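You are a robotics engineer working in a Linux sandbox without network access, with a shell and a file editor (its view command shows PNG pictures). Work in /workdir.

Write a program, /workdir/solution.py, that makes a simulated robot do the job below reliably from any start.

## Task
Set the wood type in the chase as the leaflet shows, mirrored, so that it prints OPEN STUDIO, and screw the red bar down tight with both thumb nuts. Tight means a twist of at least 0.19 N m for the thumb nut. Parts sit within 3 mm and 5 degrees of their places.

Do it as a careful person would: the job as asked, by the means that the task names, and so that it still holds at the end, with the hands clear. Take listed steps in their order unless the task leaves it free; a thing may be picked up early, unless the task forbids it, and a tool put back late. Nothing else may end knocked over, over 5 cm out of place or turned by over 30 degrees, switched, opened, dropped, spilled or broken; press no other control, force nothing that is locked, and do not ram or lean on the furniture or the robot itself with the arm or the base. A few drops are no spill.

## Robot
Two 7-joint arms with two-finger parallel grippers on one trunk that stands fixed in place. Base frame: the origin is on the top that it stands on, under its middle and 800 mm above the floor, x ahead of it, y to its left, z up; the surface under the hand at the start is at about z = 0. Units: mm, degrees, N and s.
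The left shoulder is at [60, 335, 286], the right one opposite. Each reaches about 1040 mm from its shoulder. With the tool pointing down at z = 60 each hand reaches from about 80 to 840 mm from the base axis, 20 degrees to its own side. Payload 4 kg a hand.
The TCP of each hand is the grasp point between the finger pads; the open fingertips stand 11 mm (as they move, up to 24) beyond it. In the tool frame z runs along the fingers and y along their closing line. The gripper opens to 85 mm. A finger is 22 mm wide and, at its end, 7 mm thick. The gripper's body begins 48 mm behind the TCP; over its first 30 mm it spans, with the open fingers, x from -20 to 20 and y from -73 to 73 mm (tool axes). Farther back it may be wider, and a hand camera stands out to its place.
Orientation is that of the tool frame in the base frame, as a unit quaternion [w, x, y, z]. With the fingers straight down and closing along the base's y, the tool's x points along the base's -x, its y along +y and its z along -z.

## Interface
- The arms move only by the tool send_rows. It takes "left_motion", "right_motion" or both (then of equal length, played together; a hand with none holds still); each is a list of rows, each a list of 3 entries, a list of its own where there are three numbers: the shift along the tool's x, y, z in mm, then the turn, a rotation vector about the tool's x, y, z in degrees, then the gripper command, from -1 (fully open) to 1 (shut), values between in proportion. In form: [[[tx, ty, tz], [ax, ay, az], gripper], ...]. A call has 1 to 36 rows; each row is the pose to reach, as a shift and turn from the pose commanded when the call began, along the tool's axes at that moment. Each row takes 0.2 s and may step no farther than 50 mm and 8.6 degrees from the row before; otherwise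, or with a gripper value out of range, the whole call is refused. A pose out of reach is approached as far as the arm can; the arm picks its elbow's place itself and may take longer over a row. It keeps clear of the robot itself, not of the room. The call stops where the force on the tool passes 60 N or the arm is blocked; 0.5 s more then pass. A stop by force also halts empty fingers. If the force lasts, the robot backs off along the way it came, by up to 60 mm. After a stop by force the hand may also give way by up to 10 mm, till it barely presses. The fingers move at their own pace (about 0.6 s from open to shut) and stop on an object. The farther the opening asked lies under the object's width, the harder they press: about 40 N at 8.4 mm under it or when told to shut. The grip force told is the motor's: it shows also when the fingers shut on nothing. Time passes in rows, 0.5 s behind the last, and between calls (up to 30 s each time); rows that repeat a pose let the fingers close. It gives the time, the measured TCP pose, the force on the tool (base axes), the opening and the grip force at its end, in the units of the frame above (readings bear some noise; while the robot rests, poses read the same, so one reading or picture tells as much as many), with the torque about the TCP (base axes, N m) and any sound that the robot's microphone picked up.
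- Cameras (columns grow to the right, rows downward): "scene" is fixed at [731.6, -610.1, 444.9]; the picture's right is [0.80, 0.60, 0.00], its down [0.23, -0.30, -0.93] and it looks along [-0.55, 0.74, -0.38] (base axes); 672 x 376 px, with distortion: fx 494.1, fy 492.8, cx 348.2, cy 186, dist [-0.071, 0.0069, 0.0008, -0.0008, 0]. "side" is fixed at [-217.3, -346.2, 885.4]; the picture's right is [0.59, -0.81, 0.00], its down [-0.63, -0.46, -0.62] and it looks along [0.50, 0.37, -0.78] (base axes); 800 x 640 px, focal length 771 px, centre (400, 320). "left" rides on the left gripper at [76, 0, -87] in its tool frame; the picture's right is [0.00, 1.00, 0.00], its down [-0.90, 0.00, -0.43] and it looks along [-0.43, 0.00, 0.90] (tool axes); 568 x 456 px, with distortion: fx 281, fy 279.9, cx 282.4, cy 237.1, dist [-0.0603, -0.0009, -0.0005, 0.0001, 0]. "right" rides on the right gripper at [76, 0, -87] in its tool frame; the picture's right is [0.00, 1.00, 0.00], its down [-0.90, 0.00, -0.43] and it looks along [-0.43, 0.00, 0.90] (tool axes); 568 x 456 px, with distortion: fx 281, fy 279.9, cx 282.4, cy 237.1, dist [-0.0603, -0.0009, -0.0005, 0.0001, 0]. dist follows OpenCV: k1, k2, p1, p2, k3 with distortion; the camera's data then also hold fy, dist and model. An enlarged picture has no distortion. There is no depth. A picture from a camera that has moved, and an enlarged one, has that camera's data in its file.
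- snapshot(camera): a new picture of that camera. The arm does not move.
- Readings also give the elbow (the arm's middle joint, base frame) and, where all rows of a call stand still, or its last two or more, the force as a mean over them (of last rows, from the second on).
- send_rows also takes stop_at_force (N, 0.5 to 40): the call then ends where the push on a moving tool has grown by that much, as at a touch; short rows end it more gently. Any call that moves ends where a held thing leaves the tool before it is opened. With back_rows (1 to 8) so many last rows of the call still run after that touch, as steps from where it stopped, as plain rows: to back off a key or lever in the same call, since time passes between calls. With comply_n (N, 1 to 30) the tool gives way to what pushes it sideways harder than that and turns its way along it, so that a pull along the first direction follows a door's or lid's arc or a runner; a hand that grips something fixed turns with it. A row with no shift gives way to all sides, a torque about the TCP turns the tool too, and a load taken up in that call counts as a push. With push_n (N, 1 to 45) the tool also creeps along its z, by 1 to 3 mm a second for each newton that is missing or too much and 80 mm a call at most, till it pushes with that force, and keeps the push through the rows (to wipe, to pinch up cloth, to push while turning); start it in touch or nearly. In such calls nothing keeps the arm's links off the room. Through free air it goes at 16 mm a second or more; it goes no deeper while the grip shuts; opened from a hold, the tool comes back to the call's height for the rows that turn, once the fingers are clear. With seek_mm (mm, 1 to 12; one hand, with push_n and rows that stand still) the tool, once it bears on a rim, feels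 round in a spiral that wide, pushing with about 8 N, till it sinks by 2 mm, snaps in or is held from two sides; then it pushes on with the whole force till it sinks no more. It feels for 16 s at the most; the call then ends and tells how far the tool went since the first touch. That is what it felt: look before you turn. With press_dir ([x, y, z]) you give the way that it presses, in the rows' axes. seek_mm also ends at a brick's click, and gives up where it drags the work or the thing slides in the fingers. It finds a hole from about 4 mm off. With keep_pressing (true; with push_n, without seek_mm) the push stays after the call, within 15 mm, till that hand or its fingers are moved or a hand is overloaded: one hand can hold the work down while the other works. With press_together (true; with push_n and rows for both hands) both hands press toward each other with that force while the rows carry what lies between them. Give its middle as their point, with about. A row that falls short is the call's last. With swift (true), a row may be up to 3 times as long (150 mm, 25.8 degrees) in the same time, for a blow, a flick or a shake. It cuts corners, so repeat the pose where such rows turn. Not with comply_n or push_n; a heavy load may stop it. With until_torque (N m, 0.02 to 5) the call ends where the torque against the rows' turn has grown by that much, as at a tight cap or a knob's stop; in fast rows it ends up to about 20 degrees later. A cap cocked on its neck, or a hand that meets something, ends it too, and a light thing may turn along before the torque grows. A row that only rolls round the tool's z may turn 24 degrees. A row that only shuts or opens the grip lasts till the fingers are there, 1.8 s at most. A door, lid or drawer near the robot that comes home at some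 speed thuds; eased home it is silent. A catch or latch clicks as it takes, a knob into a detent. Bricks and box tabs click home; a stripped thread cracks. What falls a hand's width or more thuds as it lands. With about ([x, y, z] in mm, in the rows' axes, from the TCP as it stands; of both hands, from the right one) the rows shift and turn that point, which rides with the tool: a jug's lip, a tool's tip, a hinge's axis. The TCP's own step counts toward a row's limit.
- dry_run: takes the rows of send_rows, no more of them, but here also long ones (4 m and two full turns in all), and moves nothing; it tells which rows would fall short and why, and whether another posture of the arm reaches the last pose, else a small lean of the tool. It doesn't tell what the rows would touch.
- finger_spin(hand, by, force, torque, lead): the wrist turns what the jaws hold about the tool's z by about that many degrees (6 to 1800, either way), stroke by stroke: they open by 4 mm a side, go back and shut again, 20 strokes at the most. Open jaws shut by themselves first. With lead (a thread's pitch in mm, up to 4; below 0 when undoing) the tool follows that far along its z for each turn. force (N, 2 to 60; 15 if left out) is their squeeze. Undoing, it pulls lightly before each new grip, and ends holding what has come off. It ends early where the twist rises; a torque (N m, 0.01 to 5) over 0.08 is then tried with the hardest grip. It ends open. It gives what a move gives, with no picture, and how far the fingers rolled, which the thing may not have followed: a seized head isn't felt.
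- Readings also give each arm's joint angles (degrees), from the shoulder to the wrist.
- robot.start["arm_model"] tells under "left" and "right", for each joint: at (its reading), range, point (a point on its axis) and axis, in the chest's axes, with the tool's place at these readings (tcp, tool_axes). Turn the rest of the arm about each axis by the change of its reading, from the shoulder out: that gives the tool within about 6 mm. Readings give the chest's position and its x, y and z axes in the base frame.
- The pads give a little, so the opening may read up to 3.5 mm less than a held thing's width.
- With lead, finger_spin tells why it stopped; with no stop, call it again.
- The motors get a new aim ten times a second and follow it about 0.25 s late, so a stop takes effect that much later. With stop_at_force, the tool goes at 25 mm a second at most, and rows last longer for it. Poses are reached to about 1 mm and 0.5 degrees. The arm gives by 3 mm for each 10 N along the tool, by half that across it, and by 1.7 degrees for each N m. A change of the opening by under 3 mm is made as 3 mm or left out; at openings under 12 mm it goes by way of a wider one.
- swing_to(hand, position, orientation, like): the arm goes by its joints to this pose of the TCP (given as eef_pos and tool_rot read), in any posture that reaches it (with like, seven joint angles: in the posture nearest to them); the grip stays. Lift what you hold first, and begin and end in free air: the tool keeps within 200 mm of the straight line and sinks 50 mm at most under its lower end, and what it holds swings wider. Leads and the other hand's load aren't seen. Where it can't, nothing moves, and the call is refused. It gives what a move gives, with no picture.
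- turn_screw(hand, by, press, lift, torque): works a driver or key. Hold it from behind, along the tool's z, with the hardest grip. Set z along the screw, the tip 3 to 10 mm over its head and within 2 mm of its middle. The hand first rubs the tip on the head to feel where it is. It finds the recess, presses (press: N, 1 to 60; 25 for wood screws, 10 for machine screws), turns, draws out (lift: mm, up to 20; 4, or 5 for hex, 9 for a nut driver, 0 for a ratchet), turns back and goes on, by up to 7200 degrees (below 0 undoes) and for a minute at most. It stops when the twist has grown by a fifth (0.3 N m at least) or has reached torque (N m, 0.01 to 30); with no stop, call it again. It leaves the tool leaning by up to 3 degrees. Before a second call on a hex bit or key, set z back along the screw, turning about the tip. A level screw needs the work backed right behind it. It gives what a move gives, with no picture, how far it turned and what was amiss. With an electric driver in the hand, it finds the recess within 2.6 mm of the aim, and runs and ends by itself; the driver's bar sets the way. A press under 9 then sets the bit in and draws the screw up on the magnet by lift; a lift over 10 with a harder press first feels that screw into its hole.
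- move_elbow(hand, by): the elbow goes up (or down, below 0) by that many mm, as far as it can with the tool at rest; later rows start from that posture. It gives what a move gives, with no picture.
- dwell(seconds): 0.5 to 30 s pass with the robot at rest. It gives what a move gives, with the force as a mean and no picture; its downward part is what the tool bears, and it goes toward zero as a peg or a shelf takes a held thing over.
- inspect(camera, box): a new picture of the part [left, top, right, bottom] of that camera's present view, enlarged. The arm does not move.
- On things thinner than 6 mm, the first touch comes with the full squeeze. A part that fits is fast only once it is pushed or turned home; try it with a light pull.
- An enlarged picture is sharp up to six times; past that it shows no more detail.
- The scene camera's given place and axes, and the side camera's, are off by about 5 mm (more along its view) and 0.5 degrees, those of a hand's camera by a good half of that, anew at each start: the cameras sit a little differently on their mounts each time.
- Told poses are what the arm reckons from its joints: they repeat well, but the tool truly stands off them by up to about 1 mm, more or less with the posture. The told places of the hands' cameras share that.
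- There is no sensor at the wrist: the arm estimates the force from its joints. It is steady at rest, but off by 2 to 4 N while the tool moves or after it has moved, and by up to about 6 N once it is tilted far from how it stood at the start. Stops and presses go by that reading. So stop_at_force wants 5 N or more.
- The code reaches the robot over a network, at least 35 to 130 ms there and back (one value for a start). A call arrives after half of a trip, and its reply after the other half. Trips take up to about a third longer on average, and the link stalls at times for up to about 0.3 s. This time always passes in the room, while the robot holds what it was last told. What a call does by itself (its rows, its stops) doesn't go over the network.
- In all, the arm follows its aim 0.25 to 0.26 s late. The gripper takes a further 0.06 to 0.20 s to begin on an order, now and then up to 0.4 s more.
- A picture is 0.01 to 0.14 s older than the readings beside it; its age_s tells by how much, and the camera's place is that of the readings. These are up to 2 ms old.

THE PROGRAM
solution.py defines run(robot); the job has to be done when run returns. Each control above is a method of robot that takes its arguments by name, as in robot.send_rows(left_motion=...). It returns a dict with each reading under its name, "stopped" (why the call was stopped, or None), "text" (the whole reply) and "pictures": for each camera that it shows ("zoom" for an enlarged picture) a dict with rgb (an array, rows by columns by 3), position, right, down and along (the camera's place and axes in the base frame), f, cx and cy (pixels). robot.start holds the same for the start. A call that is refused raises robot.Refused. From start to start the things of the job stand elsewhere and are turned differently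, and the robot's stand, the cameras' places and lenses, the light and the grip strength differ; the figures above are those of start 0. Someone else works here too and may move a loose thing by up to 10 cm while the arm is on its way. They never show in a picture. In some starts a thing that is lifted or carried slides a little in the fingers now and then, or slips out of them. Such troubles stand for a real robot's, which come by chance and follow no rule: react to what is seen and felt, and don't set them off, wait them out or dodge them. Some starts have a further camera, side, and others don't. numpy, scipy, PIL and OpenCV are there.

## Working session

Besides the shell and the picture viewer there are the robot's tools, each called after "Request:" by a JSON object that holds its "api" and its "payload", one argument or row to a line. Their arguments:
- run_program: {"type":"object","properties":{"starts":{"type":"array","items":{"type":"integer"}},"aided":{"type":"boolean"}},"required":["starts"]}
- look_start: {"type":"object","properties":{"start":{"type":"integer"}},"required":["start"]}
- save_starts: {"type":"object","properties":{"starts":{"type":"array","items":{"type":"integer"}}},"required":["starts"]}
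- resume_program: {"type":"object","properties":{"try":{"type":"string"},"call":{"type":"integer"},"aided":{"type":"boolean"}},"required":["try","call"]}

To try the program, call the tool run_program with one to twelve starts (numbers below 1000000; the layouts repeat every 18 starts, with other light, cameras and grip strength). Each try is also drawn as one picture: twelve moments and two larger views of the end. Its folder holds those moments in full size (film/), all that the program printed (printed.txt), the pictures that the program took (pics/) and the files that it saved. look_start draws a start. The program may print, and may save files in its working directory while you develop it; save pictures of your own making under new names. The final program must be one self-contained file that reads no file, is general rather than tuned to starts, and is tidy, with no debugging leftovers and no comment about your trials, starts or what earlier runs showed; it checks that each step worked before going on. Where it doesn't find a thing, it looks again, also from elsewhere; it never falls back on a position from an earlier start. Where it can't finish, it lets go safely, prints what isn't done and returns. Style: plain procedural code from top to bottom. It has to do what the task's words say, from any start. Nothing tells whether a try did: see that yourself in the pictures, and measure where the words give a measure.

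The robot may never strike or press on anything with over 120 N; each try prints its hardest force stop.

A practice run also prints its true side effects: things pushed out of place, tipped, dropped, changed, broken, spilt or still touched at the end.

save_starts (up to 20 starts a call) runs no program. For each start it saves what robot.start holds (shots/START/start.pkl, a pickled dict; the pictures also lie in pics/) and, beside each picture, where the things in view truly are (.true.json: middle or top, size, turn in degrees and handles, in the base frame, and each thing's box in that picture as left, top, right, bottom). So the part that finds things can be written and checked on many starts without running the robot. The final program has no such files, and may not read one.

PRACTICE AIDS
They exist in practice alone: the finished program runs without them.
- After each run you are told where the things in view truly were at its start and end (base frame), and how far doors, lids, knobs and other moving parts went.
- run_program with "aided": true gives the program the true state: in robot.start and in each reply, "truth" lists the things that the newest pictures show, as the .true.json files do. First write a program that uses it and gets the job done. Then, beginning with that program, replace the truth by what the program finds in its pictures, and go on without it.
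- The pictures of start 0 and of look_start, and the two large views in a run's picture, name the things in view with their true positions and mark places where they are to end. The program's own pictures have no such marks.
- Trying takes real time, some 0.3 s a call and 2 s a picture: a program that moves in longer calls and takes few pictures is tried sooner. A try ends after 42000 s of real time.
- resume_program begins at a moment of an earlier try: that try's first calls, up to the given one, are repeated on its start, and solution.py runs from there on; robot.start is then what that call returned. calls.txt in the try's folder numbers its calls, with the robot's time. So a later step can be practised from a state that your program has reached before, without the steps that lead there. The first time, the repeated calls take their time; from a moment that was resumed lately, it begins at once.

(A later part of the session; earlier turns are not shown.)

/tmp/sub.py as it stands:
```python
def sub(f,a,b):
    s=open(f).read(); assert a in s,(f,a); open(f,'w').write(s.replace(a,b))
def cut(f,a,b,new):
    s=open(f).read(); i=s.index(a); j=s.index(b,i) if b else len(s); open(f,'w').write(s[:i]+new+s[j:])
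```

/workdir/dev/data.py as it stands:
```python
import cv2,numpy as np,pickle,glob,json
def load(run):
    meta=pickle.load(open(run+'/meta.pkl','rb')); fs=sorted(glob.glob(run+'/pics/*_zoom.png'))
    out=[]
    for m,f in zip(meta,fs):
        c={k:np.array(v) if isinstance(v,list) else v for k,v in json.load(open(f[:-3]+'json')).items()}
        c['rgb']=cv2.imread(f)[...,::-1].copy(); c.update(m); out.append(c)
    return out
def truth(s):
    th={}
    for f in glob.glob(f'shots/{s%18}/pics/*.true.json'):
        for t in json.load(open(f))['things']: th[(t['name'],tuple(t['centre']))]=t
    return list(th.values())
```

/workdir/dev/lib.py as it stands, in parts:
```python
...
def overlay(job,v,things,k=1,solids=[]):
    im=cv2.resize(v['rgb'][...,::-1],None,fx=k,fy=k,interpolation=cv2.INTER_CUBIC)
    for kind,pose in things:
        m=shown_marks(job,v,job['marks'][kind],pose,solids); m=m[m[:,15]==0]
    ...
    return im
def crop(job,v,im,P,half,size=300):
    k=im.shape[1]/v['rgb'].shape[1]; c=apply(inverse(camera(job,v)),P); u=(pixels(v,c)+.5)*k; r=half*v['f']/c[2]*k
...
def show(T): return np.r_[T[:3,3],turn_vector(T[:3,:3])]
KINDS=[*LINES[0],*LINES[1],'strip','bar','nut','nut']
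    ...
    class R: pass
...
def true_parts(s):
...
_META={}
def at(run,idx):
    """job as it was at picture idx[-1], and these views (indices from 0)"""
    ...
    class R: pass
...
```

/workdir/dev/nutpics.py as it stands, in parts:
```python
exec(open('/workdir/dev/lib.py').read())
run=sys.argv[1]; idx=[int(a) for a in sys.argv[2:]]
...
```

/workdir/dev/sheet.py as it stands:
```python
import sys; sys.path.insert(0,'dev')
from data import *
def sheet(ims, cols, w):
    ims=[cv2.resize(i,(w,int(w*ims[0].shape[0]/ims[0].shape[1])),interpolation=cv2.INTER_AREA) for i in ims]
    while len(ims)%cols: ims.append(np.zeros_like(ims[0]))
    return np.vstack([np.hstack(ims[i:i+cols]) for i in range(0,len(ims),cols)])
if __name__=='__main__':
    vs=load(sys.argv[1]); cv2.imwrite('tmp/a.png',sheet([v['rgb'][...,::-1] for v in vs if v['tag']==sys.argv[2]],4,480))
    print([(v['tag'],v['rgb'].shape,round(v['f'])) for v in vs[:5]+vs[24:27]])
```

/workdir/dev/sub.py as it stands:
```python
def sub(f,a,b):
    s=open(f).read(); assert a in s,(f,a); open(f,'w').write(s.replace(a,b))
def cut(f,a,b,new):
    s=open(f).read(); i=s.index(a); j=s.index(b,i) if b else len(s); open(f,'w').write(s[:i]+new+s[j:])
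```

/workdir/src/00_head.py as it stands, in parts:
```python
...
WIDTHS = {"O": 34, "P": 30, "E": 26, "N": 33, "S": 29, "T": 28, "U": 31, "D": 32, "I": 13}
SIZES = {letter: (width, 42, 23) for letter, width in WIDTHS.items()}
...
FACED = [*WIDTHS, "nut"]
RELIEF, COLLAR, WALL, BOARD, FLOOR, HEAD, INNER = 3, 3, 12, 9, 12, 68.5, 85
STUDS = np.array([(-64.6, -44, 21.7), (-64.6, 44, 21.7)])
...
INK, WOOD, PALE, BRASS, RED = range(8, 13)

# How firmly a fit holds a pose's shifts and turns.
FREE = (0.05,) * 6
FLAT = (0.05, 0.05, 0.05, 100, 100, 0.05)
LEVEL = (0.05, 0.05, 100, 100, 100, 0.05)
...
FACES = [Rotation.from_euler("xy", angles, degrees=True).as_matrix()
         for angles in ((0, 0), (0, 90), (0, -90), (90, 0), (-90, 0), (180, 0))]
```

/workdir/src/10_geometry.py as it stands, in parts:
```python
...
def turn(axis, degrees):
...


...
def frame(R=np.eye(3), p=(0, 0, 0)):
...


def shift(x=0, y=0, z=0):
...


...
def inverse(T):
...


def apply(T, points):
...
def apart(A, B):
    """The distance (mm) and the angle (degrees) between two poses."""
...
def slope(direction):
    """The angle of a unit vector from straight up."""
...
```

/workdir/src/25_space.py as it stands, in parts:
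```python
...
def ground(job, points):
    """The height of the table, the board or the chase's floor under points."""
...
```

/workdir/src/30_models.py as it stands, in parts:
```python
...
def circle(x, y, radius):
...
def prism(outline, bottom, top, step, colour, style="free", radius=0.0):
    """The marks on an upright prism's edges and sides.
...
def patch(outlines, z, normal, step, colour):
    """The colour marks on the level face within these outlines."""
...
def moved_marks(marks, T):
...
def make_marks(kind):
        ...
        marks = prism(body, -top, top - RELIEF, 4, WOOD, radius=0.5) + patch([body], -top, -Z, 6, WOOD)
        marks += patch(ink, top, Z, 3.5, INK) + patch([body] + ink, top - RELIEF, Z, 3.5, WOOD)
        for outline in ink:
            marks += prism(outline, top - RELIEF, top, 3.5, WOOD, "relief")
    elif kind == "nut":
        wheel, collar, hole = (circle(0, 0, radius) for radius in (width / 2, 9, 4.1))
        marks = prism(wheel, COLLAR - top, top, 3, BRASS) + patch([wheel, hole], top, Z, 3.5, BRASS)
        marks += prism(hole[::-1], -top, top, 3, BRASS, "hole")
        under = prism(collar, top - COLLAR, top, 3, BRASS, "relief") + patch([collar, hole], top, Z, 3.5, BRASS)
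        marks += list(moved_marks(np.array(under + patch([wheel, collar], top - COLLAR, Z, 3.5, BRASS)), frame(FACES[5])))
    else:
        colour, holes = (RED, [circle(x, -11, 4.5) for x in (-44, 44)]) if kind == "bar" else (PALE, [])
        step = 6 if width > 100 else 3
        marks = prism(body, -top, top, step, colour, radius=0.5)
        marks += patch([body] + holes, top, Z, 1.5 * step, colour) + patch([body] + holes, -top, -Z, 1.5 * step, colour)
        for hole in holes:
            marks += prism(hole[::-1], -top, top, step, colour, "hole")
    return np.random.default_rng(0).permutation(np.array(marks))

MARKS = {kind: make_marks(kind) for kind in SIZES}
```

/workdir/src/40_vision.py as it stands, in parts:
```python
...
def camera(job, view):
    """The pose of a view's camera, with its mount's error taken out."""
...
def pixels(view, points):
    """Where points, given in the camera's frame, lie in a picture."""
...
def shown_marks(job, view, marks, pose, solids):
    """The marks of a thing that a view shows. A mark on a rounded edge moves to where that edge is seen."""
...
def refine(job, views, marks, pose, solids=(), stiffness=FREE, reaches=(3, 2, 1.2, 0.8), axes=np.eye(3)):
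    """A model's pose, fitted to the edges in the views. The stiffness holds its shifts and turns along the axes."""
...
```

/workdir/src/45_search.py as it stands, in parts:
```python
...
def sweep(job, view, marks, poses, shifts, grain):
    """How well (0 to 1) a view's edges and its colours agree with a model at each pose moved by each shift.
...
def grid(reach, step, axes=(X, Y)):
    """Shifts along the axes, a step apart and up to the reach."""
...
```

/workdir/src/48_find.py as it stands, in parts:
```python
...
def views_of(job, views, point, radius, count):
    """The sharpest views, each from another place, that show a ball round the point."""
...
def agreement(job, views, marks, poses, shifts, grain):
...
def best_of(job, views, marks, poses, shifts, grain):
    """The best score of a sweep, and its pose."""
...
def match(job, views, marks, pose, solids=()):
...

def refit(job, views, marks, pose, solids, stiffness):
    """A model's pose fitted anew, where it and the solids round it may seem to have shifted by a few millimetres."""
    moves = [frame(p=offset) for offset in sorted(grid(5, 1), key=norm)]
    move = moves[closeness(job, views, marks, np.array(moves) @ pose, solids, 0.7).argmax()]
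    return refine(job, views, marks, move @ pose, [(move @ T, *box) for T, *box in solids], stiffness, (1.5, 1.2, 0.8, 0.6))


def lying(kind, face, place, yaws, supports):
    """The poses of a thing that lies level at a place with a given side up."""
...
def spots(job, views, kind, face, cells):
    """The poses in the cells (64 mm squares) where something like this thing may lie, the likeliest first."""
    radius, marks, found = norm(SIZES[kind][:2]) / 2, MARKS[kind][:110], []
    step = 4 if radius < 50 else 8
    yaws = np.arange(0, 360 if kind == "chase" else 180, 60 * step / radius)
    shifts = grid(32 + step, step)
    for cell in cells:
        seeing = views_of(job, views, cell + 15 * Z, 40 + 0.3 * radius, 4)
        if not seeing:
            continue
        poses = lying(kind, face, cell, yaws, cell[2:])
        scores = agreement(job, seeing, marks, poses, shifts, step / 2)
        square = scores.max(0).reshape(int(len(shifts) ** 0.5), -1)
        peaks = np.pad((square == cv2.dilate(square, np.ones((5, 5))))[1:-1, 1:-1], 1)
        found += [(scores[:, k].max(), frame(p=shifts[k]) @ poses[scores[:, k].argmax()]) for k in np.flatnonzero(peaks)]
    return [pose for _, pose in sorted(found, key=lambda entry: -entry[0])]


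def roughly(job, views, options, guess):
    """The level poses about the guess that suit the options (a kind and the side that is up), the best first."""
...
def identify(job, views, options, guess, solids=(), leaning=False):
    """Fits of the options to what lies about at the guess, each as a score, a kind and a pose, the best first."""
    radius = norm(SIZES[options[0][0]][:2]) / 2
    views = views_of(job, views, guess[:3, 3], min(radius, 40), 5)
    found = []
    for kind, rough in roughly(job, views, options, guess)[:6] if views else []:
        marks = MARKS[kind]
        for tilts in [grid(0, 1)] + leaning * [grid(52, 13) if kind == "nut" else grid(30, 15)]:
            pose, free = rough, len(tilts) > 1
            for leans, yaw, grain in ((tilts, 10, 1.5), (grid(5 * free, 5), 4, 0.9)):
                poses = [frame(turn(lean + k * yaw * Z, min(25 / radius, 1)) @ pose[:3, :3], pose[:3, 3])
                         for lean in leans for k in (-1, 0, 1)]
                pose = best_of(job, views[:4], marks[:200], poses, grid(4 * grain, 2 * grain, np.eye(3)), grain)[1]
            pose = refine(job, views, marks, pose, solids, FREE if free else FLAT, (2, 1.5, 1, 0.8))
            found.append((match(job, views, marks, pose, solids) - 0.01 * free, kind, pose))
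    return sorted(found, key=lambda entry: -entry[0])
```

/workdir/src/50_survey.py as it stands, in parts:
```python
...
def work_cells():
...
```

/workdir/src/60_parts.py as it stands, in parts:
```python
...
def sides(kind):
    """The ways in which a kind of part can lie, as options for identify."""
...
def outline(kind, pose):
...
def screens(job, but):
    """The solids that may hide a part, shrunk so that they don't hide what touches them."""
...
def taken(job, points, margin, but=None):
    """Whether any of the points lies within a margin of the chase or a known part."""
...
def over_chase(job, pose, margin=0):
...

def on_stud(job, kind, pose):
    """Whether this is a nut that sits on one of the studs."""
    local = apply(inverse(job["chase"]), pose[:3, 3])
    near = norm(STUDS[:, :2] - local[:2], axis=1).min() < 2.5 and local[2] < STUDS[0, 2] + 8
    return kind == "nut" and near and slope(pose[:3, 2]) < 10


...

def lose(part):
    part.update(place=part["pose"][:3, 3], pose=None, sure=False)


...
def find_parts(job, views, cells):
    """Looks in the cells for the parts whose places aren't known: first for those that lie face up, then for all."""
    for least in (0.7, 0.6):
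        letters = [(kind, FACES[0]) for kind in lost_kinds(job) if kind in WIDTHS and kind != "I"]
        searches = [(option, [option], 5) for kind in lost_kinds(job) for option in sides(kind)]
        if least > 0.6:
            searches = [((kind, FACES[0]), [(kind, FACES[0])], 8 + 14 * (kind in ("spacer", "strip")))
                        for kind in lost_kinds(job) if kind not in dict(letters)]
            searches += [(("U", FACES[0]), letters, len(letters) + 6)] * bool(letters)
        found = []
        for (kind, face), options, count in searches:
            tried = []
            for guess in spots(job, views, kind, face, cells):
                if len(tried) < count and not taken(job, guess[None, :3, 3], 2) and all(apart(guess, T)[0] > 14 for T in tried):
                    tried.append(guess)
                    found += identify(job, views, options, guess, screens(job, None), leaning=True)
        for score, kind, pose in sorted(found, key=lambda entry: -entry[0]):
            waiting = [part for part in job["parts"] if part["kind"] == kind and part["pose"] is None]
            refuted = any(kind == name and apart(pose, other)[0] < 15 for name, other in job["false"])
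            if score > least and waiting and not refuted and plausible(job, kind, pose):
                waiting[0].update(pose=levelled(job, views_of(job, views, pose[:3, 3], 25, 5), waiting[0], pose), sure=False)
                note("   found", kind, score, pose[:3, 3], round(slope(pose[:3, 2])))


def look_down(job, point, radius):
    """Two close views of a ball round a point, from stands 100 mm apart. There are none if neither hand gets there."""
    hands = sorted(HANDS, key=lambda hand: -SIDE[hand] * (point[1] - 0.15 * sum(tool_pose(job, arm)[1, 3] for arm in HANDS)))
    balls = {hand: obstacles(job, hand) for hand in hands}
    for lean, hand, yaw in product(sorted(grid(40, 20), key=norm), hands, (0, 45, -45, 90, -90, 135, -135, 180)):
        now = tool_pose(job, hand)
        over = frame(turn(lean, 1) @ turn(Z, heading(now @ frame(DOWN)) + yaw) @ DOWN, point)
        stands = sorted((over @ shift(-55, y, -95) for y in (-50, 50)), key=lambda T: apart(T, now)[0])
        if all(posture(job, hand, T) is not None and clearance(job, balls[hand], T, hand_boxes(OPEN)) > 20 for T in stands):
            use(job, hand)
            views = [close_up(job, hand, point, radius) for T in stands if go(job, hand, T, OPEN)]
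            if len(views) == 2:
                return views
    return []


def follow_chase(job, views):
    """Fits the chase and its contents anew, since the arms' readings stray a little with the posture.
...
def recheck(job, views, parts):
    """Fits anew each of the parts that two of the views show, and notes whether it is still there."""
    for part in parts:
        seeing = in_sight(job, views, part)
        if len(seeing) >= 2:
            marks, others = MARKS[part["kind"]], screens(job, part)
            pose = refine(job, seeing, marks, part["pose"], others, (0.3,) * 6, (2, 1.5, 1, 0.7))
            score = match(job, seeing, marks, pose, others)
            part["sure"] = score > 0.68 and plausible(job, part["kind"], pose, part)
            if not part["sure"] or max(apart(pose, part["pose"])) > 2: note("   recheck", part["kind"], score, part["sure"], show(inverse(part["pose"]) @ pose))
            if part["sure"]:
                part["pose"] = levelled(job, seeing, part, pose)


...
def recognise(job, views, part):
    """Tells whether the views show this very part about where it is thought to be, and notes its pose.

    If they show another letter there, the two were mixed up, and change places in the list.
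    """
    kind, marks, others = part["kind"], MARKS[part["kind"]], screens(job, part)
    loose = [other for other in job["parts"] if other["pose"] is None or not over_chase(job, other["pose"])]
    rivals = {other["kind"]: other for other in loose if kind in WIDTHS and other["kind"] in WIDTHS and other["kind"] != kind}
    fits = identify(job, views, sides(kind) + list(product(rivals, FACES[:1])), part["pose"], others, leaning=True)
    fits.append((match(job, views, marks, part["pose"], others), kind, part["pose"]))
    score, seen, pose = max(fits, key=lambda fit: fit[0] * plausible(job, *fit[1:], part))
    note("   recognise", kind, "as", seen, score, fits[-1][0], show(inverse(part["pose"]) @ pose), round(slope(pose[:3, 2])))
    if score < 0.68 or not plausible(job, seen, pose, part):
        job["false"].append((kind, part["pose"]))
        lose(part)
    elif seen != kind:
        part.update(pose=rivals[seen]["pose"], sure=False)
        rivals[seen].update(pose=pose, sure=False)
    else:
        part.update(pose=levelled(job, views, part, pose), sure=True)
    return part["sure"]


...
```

```bash
cd /workdir && cat >> dev/lib.py <<'E'
SURVEYS=[r for r in sorted(glob.glob('/workdir/runs/01[4-9]_start*')+glob.glob('/workdir/runs/02[3-9]_start*')+glob.glob('/workdir/runs/0[3-9]?_start*')) if len(glob.glob(r+'/pics/*_zoom.png'))>56 and glob.glob(r+'/meta.pkl')]
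def surveyed(run):
    """calibrated job without parts, the first survey's views, and the true parts"""
    at(run,[0]); meta=_META[run][0]; n=next(i for i,m in enumerate(meta) if m['tag']=='close')
    k=next((i for i,m in enumerate(meta) if any(p['pose'] is not None for p in m['parts'])),len(meta)-1)
    job,_=at(run,[k]); _,views=at(run,list(range(n))); del _META[run]
    job['parts']=[dict(kind=k,pose=None,sure=False,place=None) for k in KINDS]
    for v in views:
        del v['rgb']
        for y in (-335,335): v['solids'].append((frame(p=(60,y,286)),-np.r_[42,42,286],np.full(3,42)))
    return job,views,true_parts(int(run.split('start')[1])%18)
E
cat > dev/par2.sh <<'E'
#!/bin/bash
# usage: par2.sh script  (script gets 0 / 1: every other survey)
export OMP_NUM_THREADS=1 OPENBLAS_NUM_THREADS=1 OPENCV_FOR_THREADS_NUM=1
python3 $1 0 > /tmp/o1 2>&1 & python3 $1 1 > /tmp/o2 2>&1; wait; cat /tmp/o1 /tmp/o2
E
chmod +x dev/par2.sh
cat > /tmp/s.py <<'E'
exec(open('/workdir/dev/lib.py').read())
for run in SURVEYS[int(sys.argv[1])::2]:
    try: job,views,T=surveyed(run)
    except Exception as e: print(run,repr(e)); continue
    if job['chase'] is None: continue
    out=[]
    for kind in ('strip','spacer','nut','bar','I'):
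        t0=time.time(); tried=[]
        for g in spots(job,views,kind,FACES[0],work_cells()):
            if len(tried)<70 and not taken(job,g[None,:3,3],2) and all(apart(g,S)[0]>14 for S in tried): tried.append(g)
        t1=time.time(); sc=[]
        for g in tried:
            vs=views_of(job,views,g[:3,3],min(norm(SIZES[kind][:2])/2,40),5)
            if not vs: sc.append(0); continue
            p=roughly(job,vs,[(kind,FACES[0])],g)[0][1]; sc.append(agreement(job,vs[:4],MARKS[kind][:300],[p],grid(2,1),1.0).max())
        order=list(np.argsort(-np.array(sc)))
        rk=[[i for i,g in enumerate(tried) if norm(g[:2,3]-c[:2])<18][:1] for k,c,y in T if k==kind]
        out.append('%s %s'%(kind,' '.join('%d>%d'%(r[0],order.index(r[0])) if r else 'X' for r in rk)))
    print(run[14:],' | '.join(out),'%.0f %.0f'%(t1-t0,time.time()-t1),flush=True)
E
time dev/par2.sh /tmp/s.py
```

```text
014_start7 strip 31>0 | spacer 0>1 1>0 | nut 0>0 1>1 | bar 0>0 | I 0>0 1 1
015_start29 strip 0>0 | spacer 0>0 1>1 | nut 1>0 0>1 | bar 0>0 | I 0>0 1 1
016_start21 strip 0>0 | spacer 0>0 1>1 | nut 1>1 0>0 | bar 0>0 | I 0>0 1 1
016_start24 strip 20>0 | spacer 0>0 7>18 | nut 1>1 0>0 | bar 0>0 | I 0>0 2 1
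016_start27 strip 9>0 | spacer 1>1 0>0 | nut 1>1 0>0 | bar 0>0 | I 0>0 1 1
016_start30 strip 1>0 | spacer 1>1 0>0 | nut 1>1 0>0 | bar 0>0 | I 0>0 2 1
017_start7 strip 5>0 | spacer 1>1 0>0 | nut 0>0 1>3 | bar 0>0 | I 0>0 1 1
018_start34 strip 1>0 | spacer 0>0 1>1 | nut 1>1 0>0 | bar 0>0 | I 0>0 1 1
018_start38 strip 0>0 | spacer 0>0 1>1 | nut 1>0 0>1 | bar 0>0 | I 0>0 1 1
018_start50 strip 0>0 | spacer 0>1 1>0 | nut 1>0 0>1 | bar 0>0 | I 0>0 1 1
023_start37 strip 3>0 | spacer 0>0 1>1 | nut 1>1 0>0 | bar 0>0 | I 0>0 1 1
023_start41 strip 14>0 | spacer 0>0 1>2 | nut 0>1 1>0 | bar 0>0 | I 0>0 1 1
023_start44 strip 24>0 | spacer 1>1 0>0 | nut 0>0 1>2 | bar 0>0 | I 0>0 1 1
015_start18 strip 0>0 | spacer 0>0 1>1 | nut 1>1 0>0 | bar 0>0 | I 36>31 1 1
016_start19 strip 8>0 | spacer 0>0 1>1 | nut 1>1 0>0 | bar 0>0 | I 0>0 1 1
016_start23 strip 0>0 | spacer 0>0 1>8 | nut 1>0 0>1 | bar 0>0 | I 0>0 1 1
016_start26 strip 0>0 | spacer 1>0 0>1 | nut 0>0 1>2 | bar 0>0 | I 0>0 2 1
016_start28 strip 1>0 | spacer 0>0 1>1 | nut 0>0 1>4 | bar 0>0 | I 0>0 2 1
016_start31 strip 0>0 | spacer 0>0 1>1 | nut 1>1 0>0 | bar 0>0 | I 0>0 2 1
018_start33 strip 10>0 | spacer 0>0 1>1 | nut 1>1 0>0 | bar 0>0 | I 1>1 1 1
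018_start35 strip 0>0 | spacer 0>0 1>1 | nut 0>0 1>1 | bar 0>0 | I 0>0 1 1
018_start40 strip 13>0 | spacer 0>0 2>2 | nut 1>1 0>0 | bar 0>0 | I 0>0 1 1
023_start36 strip 0>0 | spacer 0>0 1>1 | nut 0>0 1>1 | bar 0>0 | I 36>37 1 1
023_start39 strip 0>0 | spacer 0>0 1>1 | nut 1>1 0>0 | bar 0>0 | I 0>0 1 1
023_start42 strip 8>0 | spacer 0>0 5>10 | nut 1>1 0>0 | bar 0>0 | I 0>0 1 1
real	3m1.311s
user	5m48.980s
sys	0m0.599s
```

```bash
cd /workdir && cat runs/017*/printed.txt runs/018*/printed.txt runs/02*/log.txt 2>/dev/null | python3 -c "
import sys,collections,re
D=collections.defaultdict(list)
for l in sys.stdin:
    w=re.sub(r'^\[.*?\]','',l).split()
    if not w: continue
    g=lambda k:k if len(k)>1 else 'letter'
    try:
        if w[0]=='found': D['found',g(w[1])].append(float(w[2]))
        if w[0]=='recognise': D['recog',g(w[1])].append(float(w[4]))
        if w[0]=='reach': D['reach',g(w[1])].append(float(w[3]))
    except: pass
for k in sorted(D): v=sorted(D[k]); print(k,len(v),v[:14],'med',v[len(v)//2])
"
```

```text
('found', 'bar') 13 [0.9, 0.91, 0.91, 0.92, 0.92, 0.92, 0.92, 0.93, 0.93, 0.93, 0.93, 0.93, 0.94] med 0.92
('found', 'letter') 132 [0.62, 0.68, 0.69, 0.74, 0.74, 0.76, 0.77, 0.77, 0.77, 0.78, 0.79, 0.79, 0.79, 0.8] med 0.85
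('found', 'nut') 33 [0.62, 0.64, 0.74, 0.77, 0.77, 0.78, 0.79, 0.79, 0.81, 0.81, 0.82, 0.83, 0.83, 0.83] med 0.83
('found', 'spacer') 29 [0.75, 0.78, 0.79, 0.82, 0.83, 0.83, 0.83, 0.83, 0.84, 0.85, 0.85, 0.85, 0.86, 0.86] med 0.86
('found', 'strip') 27 [0.65, 0.68, 0.69, 0.7, 0.7, 0.71, 0.71, 0.71, 0.71, 0.72, 0.74, 0.75, 0.75, 0.77] med 0.77
('reach', 'bar') 14 [0.89, 0.91, 0.91, 0.91, 0.91, 0.92, 0.93, 0.93, 0.93, 0.94, 0.94, 0.94, 0.94, 0.95] med 0.93
('reach', 'letter') 130 [0.63, 0.68, 0.7, 0.73, 0.75, 0.75, 0.76, 0.79, 0.79, 0.79, 0.79, 0.8, 0.81, 0.83] med 0.9
('reach', 'nut') 52 [0.53, 0.54, 0.55, 0.6, 0.6, 0.61, 0.62, 0.64, 0.66, 0.67, 0.68, 0.69, 0.7, 0.72] med 0.74
('reach', 'spacer') 32 [0.15, 0.81, 0.83, 0.87, 0.88, 0.89, 0.89, 0.89, 0.9, 0.9, 0.9, 0.9, 0.9, 0.9] med 0.91
('reach', 'strip') 17 [0.64, 0.79, 0.92, 0.94, 0.95, 0.95, 0.95, 0.95, 0.96, 0.96, 0.96, 0.96, 0.96, 0.96] med 0.96
('recog', 'bar') 16 [0.88, 0.92, 0.92, 0.92, 0.92, 0.92, 0.93, 0.93, 0.94, 0.94, 0.94, 0.94, 0.94, 0.94] med 0.94
('recog', 'letter') 180 [0.38, 0.45, 0.56, 0.74, 0.76, 0.79, 0.79, 0.81, 0.81, 0.81, 0.81, 0.82, 0.82, 0.82] med 0.88
('recog', 'nut') 35 [0.24, 0.29, 0.45, 0.63, 0.72, 0.74, 0.74, 0.74, 0.77, 0.77, 0.77, 0.77, 0.77, 0.78] med 0.79
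('recog', 'spacer') 52 [0.19, 0.41, 0.42, 0.54, 0.83, 0.84, 0.85, 0.85, 0.85, 0.86, 0.87, 0.87, 0.87, 0.87] med 0.89
('recog', 'strip') 51 [0.45, 0.55, 0.56, 0.59, 0.59, 0.59, 0.61, 0.62, 0.63, 0.63, 0.64, 0.64, 0.65, 0.7] med 0.89
```

```bash
cd /workdir && cat > dev/nutset.py <<'E'
"""collects (run, idx) of close views of a nut that isn't held, with the fitted pose after the view"""
exec(open('/workdir/dev/lib.py').read())
out=[]
for run in SURVEYS:
    if int(run.split('/')[-1][:3])<17: continue
    at(run,[0]); meta=_META[run][0]
    for i,m in enumerate(meta[:-2]):
        if m['tag']!='close' or m['held'] is not None or m['chase'] is None: continue
        cam=m['tool']@shift(76,0,-87)
        for k,p in enumerate(m['parts']):
            if p['kind']=='nut' and p['pose'] is not None:
                l=apply(inverse(m['tool']),p['pose'][:3,3])
                if abs(abs(l[1])-50)<4 and abs(l[0]-55)<6 and meta[i+1]['tag']=='close' and apart(m['tool'],meta[i+1]['tool'])[0]>95 and apart(m['tool'],meta[i+1]['tool'])[1]<2 and abs(apply(inverse(meta[i+1]['tool']),p['pose'][:3,3])[1]+l[1])<6: out.append((run,i,k))
    del _META[run]
pickle.dump(out,open('tmp/nutset.pkl','wb')); print(len(out))
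E
python3 dev/nutset.py
cat > /tmp/s.py <<'E'
exec(open('/workdir/dev/lib.py').read())
def ring(job,view,pose):
    top=pose if pose[2,2]>0 else pose@frame(FACES[5])
    pts=np.array([[(x,y,6) for x,y in np.array([np.cos(a),np.sin(a)])*np.arange(6,11.1,0.5)[:,None]] for a in np.radians(np.arange(0,360,10))])
    tone=cv2.remap(view['tone'],np.float32(pixels(view,apply(inverse(camera(job,view))@top,pts))),None,cv2.INTER_LINEAR).mean(2)
    bend=np.abs(tone[:,4:]+tone[:,:-4]-2*tone[:,2:-2]).max(1)
    return np.percentile(bend,[50,75])
last=None
for run,i,k in pickle.load(open('tmp/nutset.pkl','rb')):
    if run!=last: _META.clear(); last=run; print(); print(run[14:],end=': ')
    job,views=at(run,[i,i+1]); nxt=_META[run][0][i+2]; P=nxt['parts'][k]['pose']
    if P is None or nxt['held']: continue
    job['chase']=nxt['chase']
    print(i,'s%d'%slope(P[:3,2]),*['%d/%d'%tuple(1000*ring(job,v,P)) for v in views],end=' | ')
E
python3 /tmp/s.py
```

```text
71

017_start7: 171 s43 16/21 20/25 | 175 s6 9/11 4/5 | 180 s0 13/16 14/20 | 184 s0 7/10 7/9 | 187 s0 9/13 8/11 | 194 s0 9/12 11/14 | 196 s0 16/24 26/33 | 
018_start40: 168 s0 22/31 17/22 | 171 s0 28/36 22/28 | 175 s0 20/26 20/23 | 178 s0 20/27 20/24 | 183 s0 19/25 19/26 | 225 s0 16/20 22/28 | 229 s0 14/16 11/15 | 232 s0 12/16 11/14 | 235 s0 11/15 11/14 | 
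023_start36: 276 s0 14/19 19/24 | 280 s0 16/22 18/23 | 283 s0 12/15 12/16 | 286 s0 12/15 16/18 | 288 s0 15/21 22/27 | 292 s0 14/17 11/13 | 295 s14 12/15 11/13 | 296 s14 11/13 11/16 | 297 s13 12/14 9/14 | 329 s0 20/25 16/20 | 364 s1 19/24 18/22 | 
023_start37: 148 s0 13/16 10/14 | 153 s0 11/13 13/18 | 156 s0 14/18 11/15 | 159 s0 11/15 13/18 | 161 s0 10/13 17/24 | 165 s0 12/15 15/19 | 169 s0 10/14 10/11 | 172 s0 11/16 9/13 | 175 s0 11/14 9/10 | 
023_start39: 157 s0 49/60 21/26 | 162 s0 39/55 24/35 | 165 s0 27/33 30/39 | 168 s0 28/38 28/34 | 170 s0 25/34 13/17 | 189 s92 28/36 37/49 | 192 s0 133/582 35/503 | 207 s0 61/526 179/406 | 211 s0 131/398 126/363 | 215 s0 287/371 285/349 | 218 s14 64/202 29/350 | 222 s15 63/309 36/250 | 226 s0 295/378 327/354 | 227 s0 327/354 271/387 | 228 s0 282/424 310/370 | 231 s12 50/225 39/369 | 
023_start41: 247 s0 18/21 15/20 | 251 s0 9/12 8/11 | 254 s0 7/9 11/15 | 257 s0 9/12 9/11 | 259 s0 14/17 7/11 | 263 s0 11/12 5/8 | 266 s0 9/11 6/7 | 269 s0 6/8 7/9 | 
023_start42: 147 s0 13/20 12/16 | 151 s0 6/7 10/11 | 154 s0 7/8 8/9 | 157 s0 8/10 5/8 | 159 s0 26/33 18/23 | 164 s0 17/24 16/19 | 167 s0 21/24 13/16 | 170 s0 19/22 13/16 | 
```

```bash
cd /workdir && python3 - <<'E'
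import sys; sys.path.insert(0,'dev')
from sub import *
sub('src/30_models.py','''        under = prism(collar, top - COLLAR, top, 3, BRASS, "relief") + patch([collar, hole], top, Z, 3.5, BRASS)
        marks += list(moved_marks(np.array(under + patch([wheel, collar], top - COLLAR, Z, 3.5, BRASS)), frame(FACES[5])))
''','''        under = [np.r_[mark[:9], mark[6:]][np.r_[:12, 15:19]] for mark in prism(collar, top, top, 3, BRASS, "hole")[::2]]
        under += patch([collar, hole], top, Z, 3.5, BRASS) + patch([wheel, collar], top - COLLAR, Z, 3.5, BRASS)
        marks += list(moved_marks(np.array(under), frame(FACES[5])))
''')
sub('src/30_models.py','[np.r_[mark[:9], mark[6:]][np.r_[:12, 15:19]] for','[np.r_[mark[:9], mark[6:9], 0, 2, 2, 0] for')
sub('src/48_find.py','''def refit(job''','''def collar_shows(job, view, pose):
    """Whether the top of a nut that is taken for upright has the ring-shaped edge of its collar."""
    rings = np.array([np.c_[circle(0, 0, radius), np.full(16, 6)] for radius in np.arange(6, 11.1, 0.5)])
    places = pixels(view, apply(inverse(camera(job, view)) @ pose, rings))
    tone = cv2.remap(view["tone"], np.float32(places), None, cv2.INTER_LINEAR, borderMode=cv2.BORDER_REPLICATE).mean(2)
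    return np.percentile(np.abs(tone[4:] + tone[:-4] - 2 * tone[2:-2]).max(0), 75) > 0.12


def likeness(job, views, kind, pose, solids):
    """How closely the views agree with a thing at a pose."""
    wrong_end = kind == "nut" and slope(pose[:3, 2]) < 55 and np.mean([collar_shows(job, view, pose) for view in views]) >= 0.5
    return match(job, views, MARKS[kind], pose, solids) - 0.2 * wrong_end


def refit(job''')
sub('src/48_find.py','found.append((match(job, views, marks, pose, solids) - 0.01 * free, kind, pose))','found.append((likeness(job, views, kind, pose, solids) - 0.01 * free, kind, pose))')
sub('src/48_find.py','''        found += [(scores[:, k].max(), frame(p=shifts[k]) @ poses[scores[:, k].argmax()]) for k in np.flatnonzero(peaks)]
    return [pose for _, pose in sorted(found, key=lambda entry: -entry[0])]
''','''        found += [(scores[:, k].max(), frame(p=shifts[k]) @ poses[scores[:, k].argmax()], seeing) for k in np.flatnonzero(peaks)]
    found.sort(key=lambda entry: -entry[0])
    if radius > 50:
        found = [best_of(job, seeing, MARKS[kind][:250], lying(kind, face, pose[:2, 3], yaw_of(pose) + np.arange(-4.5, 5, 1.5), [4.5]),
                         grid(8, 2), 1.2) for _, pose, seeing in found[:100]]
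    return [entry[1] for entry in sorted(found, key=lambda entry: -entry[0])]
''')
E
grep -n "yaw = np.degrees" src/48_find.py
```

```text
96:        yaw = np.degrees(np.arctan2(guess[1, 0], guess[0, 0]))
```

```bash
cd /workdir && python3 - <<'E'
import sys; sys.path.insert(0,'dev')
from sub import *
cut('src/48_find.py','    if radius > 50:\n','    return [entry[1]','''    if radius > 50:
        finer = [(turn(Z, yaw), z * Z) for yaw in np.arange(-4, 5, 2) for z in (-4.5, 4.5)]
        found = [best_of(job, seeing, MARKS[kind][:250], [frame(R @ pose[:3, :3], pose[:3, 3] + up) for R, up in finer], grid(8, 2), 1.2)
                 for _, pose, seeing in found[:100]]
''')
sub('src/48_find.py','''    """The poses in the cells (64 mm squares) where something like this thing may lie, the likeliest first."""
''','''    """The poses in the cells (64 mm squares) where something like this thing may lie, the likeliest first.

    A long thing is swept for in coarse steps, so its spots are ranked again in finer ones.
    """
''')
cut('src/60_parts.py','def on_stud','def lose','''def stud_under(job, kind, pose):
    """The top of the stud that goes through this part, if it is a nut that sits on one; or None."""
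    local = apply(inverse(job["chase"]), pose[:3, 3])
    stud = STUDS[norm(STUDS[:, :2] - local[:2], axis=1).argmin()]
    if kind == "nut" and norm(stud[:2] - local[:2]) < 4 and local[2] < stud[2] + 8 and abs(pose[2, 2]) > 0.87:
        return apply(job["chase"], stud)
    return None


def on_stud(job, kind, pose):
    """Whether this is a nut that sits on one of the studs, the right way up."""
    return stud_under(job, kind, pose) is not None and pose[2, 2] > 0


def plausible(job, kind, pose, but=None):
    """Whether a part can rest like this: on the ground or on another thing, and inside of nothing."""
    points = outline(kind, pose)
    height = (points[:, 2] - ground(job, points)).min()
    core = apply(pose, [10 * X * (kind == "nut")])
    return height > -4 and (height < 4 or taken(job, points, 2, but)) and not taken(job, core, 3, but)


def flat_side(kind, R):
    """The nearest orientation in which a part lies flat on one of its sides."""
    side = R[2] * (np.abs(R[2]) == np.abs(R[2]).max())
    if kind == "nut":
        side = R[2] * (Z if abs(R[2, 2]) > 0.7 else X + Y)
    return Rotation.align_vectors([Z], [R @ side])[0].as_matrix() @ R


def levelled(job, views, part, pose):
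    """The pose fitted again as lying flat, if it all but does, or if there is nothing that it could lean on."""
    kind, others = part["kind"], screens(job, part)
    if kind not in FACED and pose[2, 2] < 0:
        pose = pose @ frame(turn(Y, 180))
    flat, stud = flat_side(kind, pose[:3, :3]), stud_under(job, kind, pose)
    if stud is not None:
        return refine(job, views, MARKS[kind], frame(flat, (*stud[:2], pose[2, 3])), others, FLAT)
    level, points = lying(kind, flat, pose[:2, 3], [0], ground(job, pose[None, :3, 3]))[0], outline(kind, pose)
    slight = np.abs(outline(kind, level) - points).max() < 5 and apart(level, pose)[1] < (4 if kind in WIDTHS else 10)
    alone = np.ptp(ground(job, points + 0.15 * (points - pose[:3, 3]))) == 0 and not taken(job, points, 3, part)
    level = refine(job, views, MARKS[kind], level, others, LEVEL, (1.5, 1.2, 0.8, 0.6))
    loss = likeness(job, views, kind, pose, others) - likeness(job, views, kind, level, others)
    return level if slight or alone and loss < 0.1 else pose


''')
cut('src/60_parts.py','        for score, kind, pose in sorted(found','def look_down','''        for score, kind, pose in sorted(found, key=lambda entry: -entry[0]):
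            part = next((part for part in job["parts"] if part["kind"] == kind and part["pose"] is None), None)
            refuted = any(kind == name and apart(pose, other)[0] < max(SIZES[kind]) / 2 for name, other in job["false"])
            if part is not None and score > (0.8 if refuted else least + DOUBT.get(kind, 0)):
                pose = levelled(job, views_of(job, views, pose[:3, 3], 25, 5), part, pose)
                if plausible(job, kind, pose):
                    part.update(pose=pose, sure=False)
                    note("   found", kind, score, pose[:3, 3], round(slope(pose[:3, 2])))


''')
sub('src/60_parts.py','score = match(job, seeing, marks, pose, others)','score = likeness(job, seeing, part["kind"], pose, others)')
sub('src/60_parts.py','''    kind, marks, others = part["kind"], MARKS[part["kind"]], screens(job, part)
    loose''','''    kind, others = part["kind"], screens(job, part)
    loose''')
sub('src/60_parts.py','fits.append((match(job, views, marks, part["pose"], others), kind','fits.append((likeness(job, views, kind, part["pose"], others), kind')
sub('src/60_parts.py','if score < 0.68 or not','if score < 0.68 + DOUBT.get(kind, 0) or not')
sub('src/00_head.py','# How firmly a fit','''# The strip is so plain that other things pass for it, unless it has to match better by this much.
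DOUBT = {"strip": 0.08}

# How firmly a fit''')
E
cat > /tmp/s.py <<'E'
exec(open('/workdir/dev/lib.py').read())
LOG=[]
def note(*a): LOG.append(a)
last=None
for run,i,k in pickle.load(open('tmp/nutset.pkl','rb')):
    if (int(run[-1])%2)!=int(sys.argv[1]): continue
    if run!=last: _META.clear(); last=run; print(); print(run[14:],end=': ')
    job,views=at(run,[i,i+1]); part=job['parts'][k]; LOG.clear(); inch=over_chase(job,part['pose'])
    if inch: follow_chase(job,views)
    ok=recognise(job,views,part); r=[l for l in LOG if 'recognise' in l[0]][0]
    print(i,'%.2f'%r[4],'s%d'%r[7],*(['>s%d z%.1f'%(slope(part['pose'][:3,2]),part['pose'][2,3]),'stud'*on_stud(job,'nut',part['pose'])] if ok else ['LOST']),end='| ')
E
time dev/par2.sh /tmp/s.py
```

```text
018_start40: 168 0.79 s0 >s0 z15.5 | 171 0.77 s0 >s0 z6.5 | Traceback (most recent call last):
  File "/tmp/s.py", line 11, in <module>
    print(i,'%.2f'%r[4],'s%d'%r[7],*(['>s%d z%.1f'%(slope(part['pose'][:3,2]),part['pose'][2,3]),'stud'*on_stud(job,'nut',part['pose'])] if ok else ['LOST']),end='| ')
                                                                                                 ~~~~~~^~~~~~~~~~~~~~~~~~~~~~~~~~~~~~~~
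TypeError: can't multiply sequence by non-int of type 'numpy.bool'

017_start7: 171 0.83 s44 >s43 z10.8 | 175 0.82 s15 >s0 z15.5 | 180 0.79 s163 >s162 z16.0 | Traceback (most recent call last):
  File "/tmp/s.py", line 11, in <module>
    print(i,'%.2f'%r[4],'s%d'%r[7],*(['>s%d z%.1f'%(slope(part['pose'][:3,2]),part['pose'][2,3]),'stud'*on_stud(job,'nut',part['pose'])] if ok else ['LOST']),end='| ')
                                                                                                 ~~~~~~^~~~~~~~~~~~~~~~~~~~~~~~~~~~~~~~
TypeError: can't multiply sequence by non-int of type 'numpy.bool'
real	0m2.285s
user	0m3.860s
sys	0m0.112s
```

```bash
cd /workdir && python3 - <<'E'
import sys; sys.path.insert(0,'dev')
from sub import *
cut('src/48_find.py','def collar_shows','def refit','''def collar_shows(job, view, pose):
    """Whether the upper end of a nut has the ring-shaped edge of its collar."""
    radii = np.arange(6, 11.1, 0.5) if pose[2, 2] > 0 else np.arange(7.5, 10.6, 0.5)
    rings = np.array([np.c_[circle(0, 0, radius), np.full(16, np.copysign(6.3, pose[2, 2]))] for radius in radii])
    places = pixels(view, apply(inverse(camera(job, view)) @ pose, rings))
    tone = cv2.remap(view["tone"], np.float32(places), None, cv2.INTER_LINEAR, borderMode=cv2.BORDER_REPLICATE).mean(2)
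    return np.percentile(np.abs(tone[4:] + tone[:-4] - 2 * tone[2:-2]).max(0), 75) > 0.12


def likeness(job, views, kind, pose, solids):
    """How closely the views agree with a thing at a pose. A nut's two ends differ so little that they get a test."""
    score = match(job, views, MARKS[kind], pose, solids)
    if kind == "nut" and abs(pose[2, 2]) > 0.6:
        return score - 0.2 * ((np.mean([collar_shows(job, view, pose) for view in views]) >= 0.5) == (pose[2, 2] > 0))
    return score


''')
E
sed -i "s/'stud'\*on_stud(job,'nut',part\['pose'\])/'stud'*int(on_stud(job,'nut',part['pose']))/" /tmp/s.py; cp /tmp/s.py dev/t_nuts.py; time dev/par2.sh /tmp/s.py
```

```text
018_start40: 168 0.79 s0 >s0 z15.5 | 171 0.77 s0 >s0 z6.5 | 175 0.73 s0 >s0 z31.2 stud| 178 0.75 s0 >s0 z29.7 stud| 183 0.75 s0 >s0 z28.1 stud| 225 0.77 s0 >s0 z15.5 | 229 0.74 s0 >s0 z31.3 stud| 232 0.78 s16 >s0 z28.5 stud| 235 0.77 s6 >s0 z27.8 stud| 
023_start36: 276 0.77 s2 >s0 z15.5 | 280 0.75 s0 >s0 z32.2 stud| 283 0.78 s11 >s0 z28.9 stud| 286 0.78 s0 >s0 z28.0 stud| 288 0.82 s0 >s0 z15.5 | 292 0.79 s12 >s0 z32.3 stud| 295 0.80 s15 >s0 z29.2 stud| 296 0.83 s14 >s0 z29.3 stud| 297 0.80 s14 >s0 z29.2 stud| 329 0.79 s0 >s0 z27.8 | 364 0.84 s0 >s0 z29.3 | 368 0.88 s0 >s0 z29.0 | 
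023_start42: 147 0.78 s0 >s0 z15.5 | 151 0.75 s0 >s0 z32.2 stud| 154 0.77 s0 >s0 z28.7 stud| 157 0.76 s0 >s0 z28.0 stud| 159 0.79 s0 >s0 z15.5 | 164 0.76 s0 >s0 z32.2 stud| 167 0.75 s0 >s0 z29.5 stud| 170 0.79 s0 >s0 z28.2 stud| 
017_start7: 171 0.83 s44 >s43 z10.8 | 175 0.82 s15 >s0 z15.5 | 180 0.77 s0 >s0 z15.5 | 184 0.79 s0 >s0 z32.7 stud| 187 0.77 s0 >s0 z29.6 stud| 194 0.80 s9 >s0 z27.7 stud| 196 0.81 s0 >s0 z6.5 | 200 0.29 s106 LOST| 
023_start37: 148 0.82 s0 >s0 z15.5 | 153 0.75 s0 >s0 z30.8 stud| 156 0.77 s0 >s0 z28.2 stud| 159 0.80 s0 >s0 z27.2 stud| 161 0.84 s0 >s0 z6.5 | 165 0.81 s0 >s0 z15.5 | 169 0.75 s2 >s0 z32.2 stud| 172 0.78 s0 >s0 z29.7 stud| 175 0.78 s7 >s0 z28.2 stud| 
023_start39: 157 0.83 s0 >s0 z15.5 | 162 0.75 s0 >s0 z32.1 stud| 165 0.76 s0 >s0 z29.6 stud| 168 0.79 s0 >s0 z27.9 stud| 170 0.79 s0 >s0 z15.5 | 189 0.72 s93 >s90 z13.0 | 192 0.62 s14 LOST| 207 0.78 s180 >s179 z6.5 | 211 0.75 s180 >s179 z15.5 | 215 0.81 s180 >s179 z28.1 | 218 0.82 s177 >s179 z28.4 | 222 0.81 s180 >s179 z28.3 | 226 0.82 s180 >s179 z28.3 | 227 0.81 s180 >s179 z28.3 | 228 0.82 s180 >s179 z28.2 | 231 0.82 s180 >s179 z28.3 | 263 0.61 s102 LOST| 
023_start41: 247 0.76 s0 >s0 z15.5 | 251 0.73 s0 >s0 z31.6 stud| 254 0.76 s0 >s0 z28.9 stud| 257 0.80 s9 >s0 z28.1 stud| 259 0.77 s13 >s0 z15.5 | 263 0.76 s0 >s0 z32.5 stud| 266 0.74 s2 >s0 z28.7 stud| 269 0.76 s0 >s0 z27.8 stud| 
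real	0m20.056s
user	0m34.051s
sys	0m0.220s
```

```bash
cd /workdir && cat > /tmp/v.py <<'E'
exec(open('/workdir/dev/lib.py').read())
S={(r[14:],i):k for r,i,k in pickle.load(open('tmp/nutset.pkl','rb'))}
ims=[]
for run,i in (('023_start41',251),('023_start39',189),('023_start39',263),('023_start39',192)):
    job,views=at('runs/'+run,[i,i+1]); part=job['parts'][S[run,i]]
    if over_chase(job,part['pose']): follow_chase(job,views)
    fits=identify(job,views,sides('nut'),part['pose'],screens(job,part),True); P=levelled(job,views,part,fits[0][2])
    for v in views:
        seen=shown_marks(job,v,MARKS['nut'],P,screens(job,part)); print(run,i,sweep(job,v,seen,P[None],np.zeros((1,3)),0.45).ravel(),show(P))
        ims.append(crop(job,v,overlay(job,v,[('nut',P)],2,screens(job,part)),P[:3,3],20,400))
cv2.imwrite('tmp/a.png',sheet(ims,4,400))
E
python3 /tmp/v.py
```

```text
023_start41 251 [0.76 0.68] [238.89 -45.09  31.56  -0.    -0.   -29.51]
023_start41 251 [0.76 0.68] [238.89 -45.09  31.56  -0.    -0.   -29.51]
023_start39 189 [0.51 0.92] [291.52 428.61  12.98  87.18 -22.73   7.98]
023_start39 189 [0.47 0.79] [291.52 428.61  12.98  87.18 -22.73   7.98]
023_start39 263 [0.44 0.9 ] [ 167.39  174.75   17.48   77.04  -25.06 -141.84]
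023_start39 263 [0.49 0.55] [ 167.39  174.75   17.48   77.04  -25.06 -141.84]
023_start39 192 [0.65 0.98] [ 290.89  440.9     6.5    -0.      0.   -148.01]
023_start39 192 [0.72 1.  ] [ 290.89  440.9     6.5    -0.      0.   -148.01]
```

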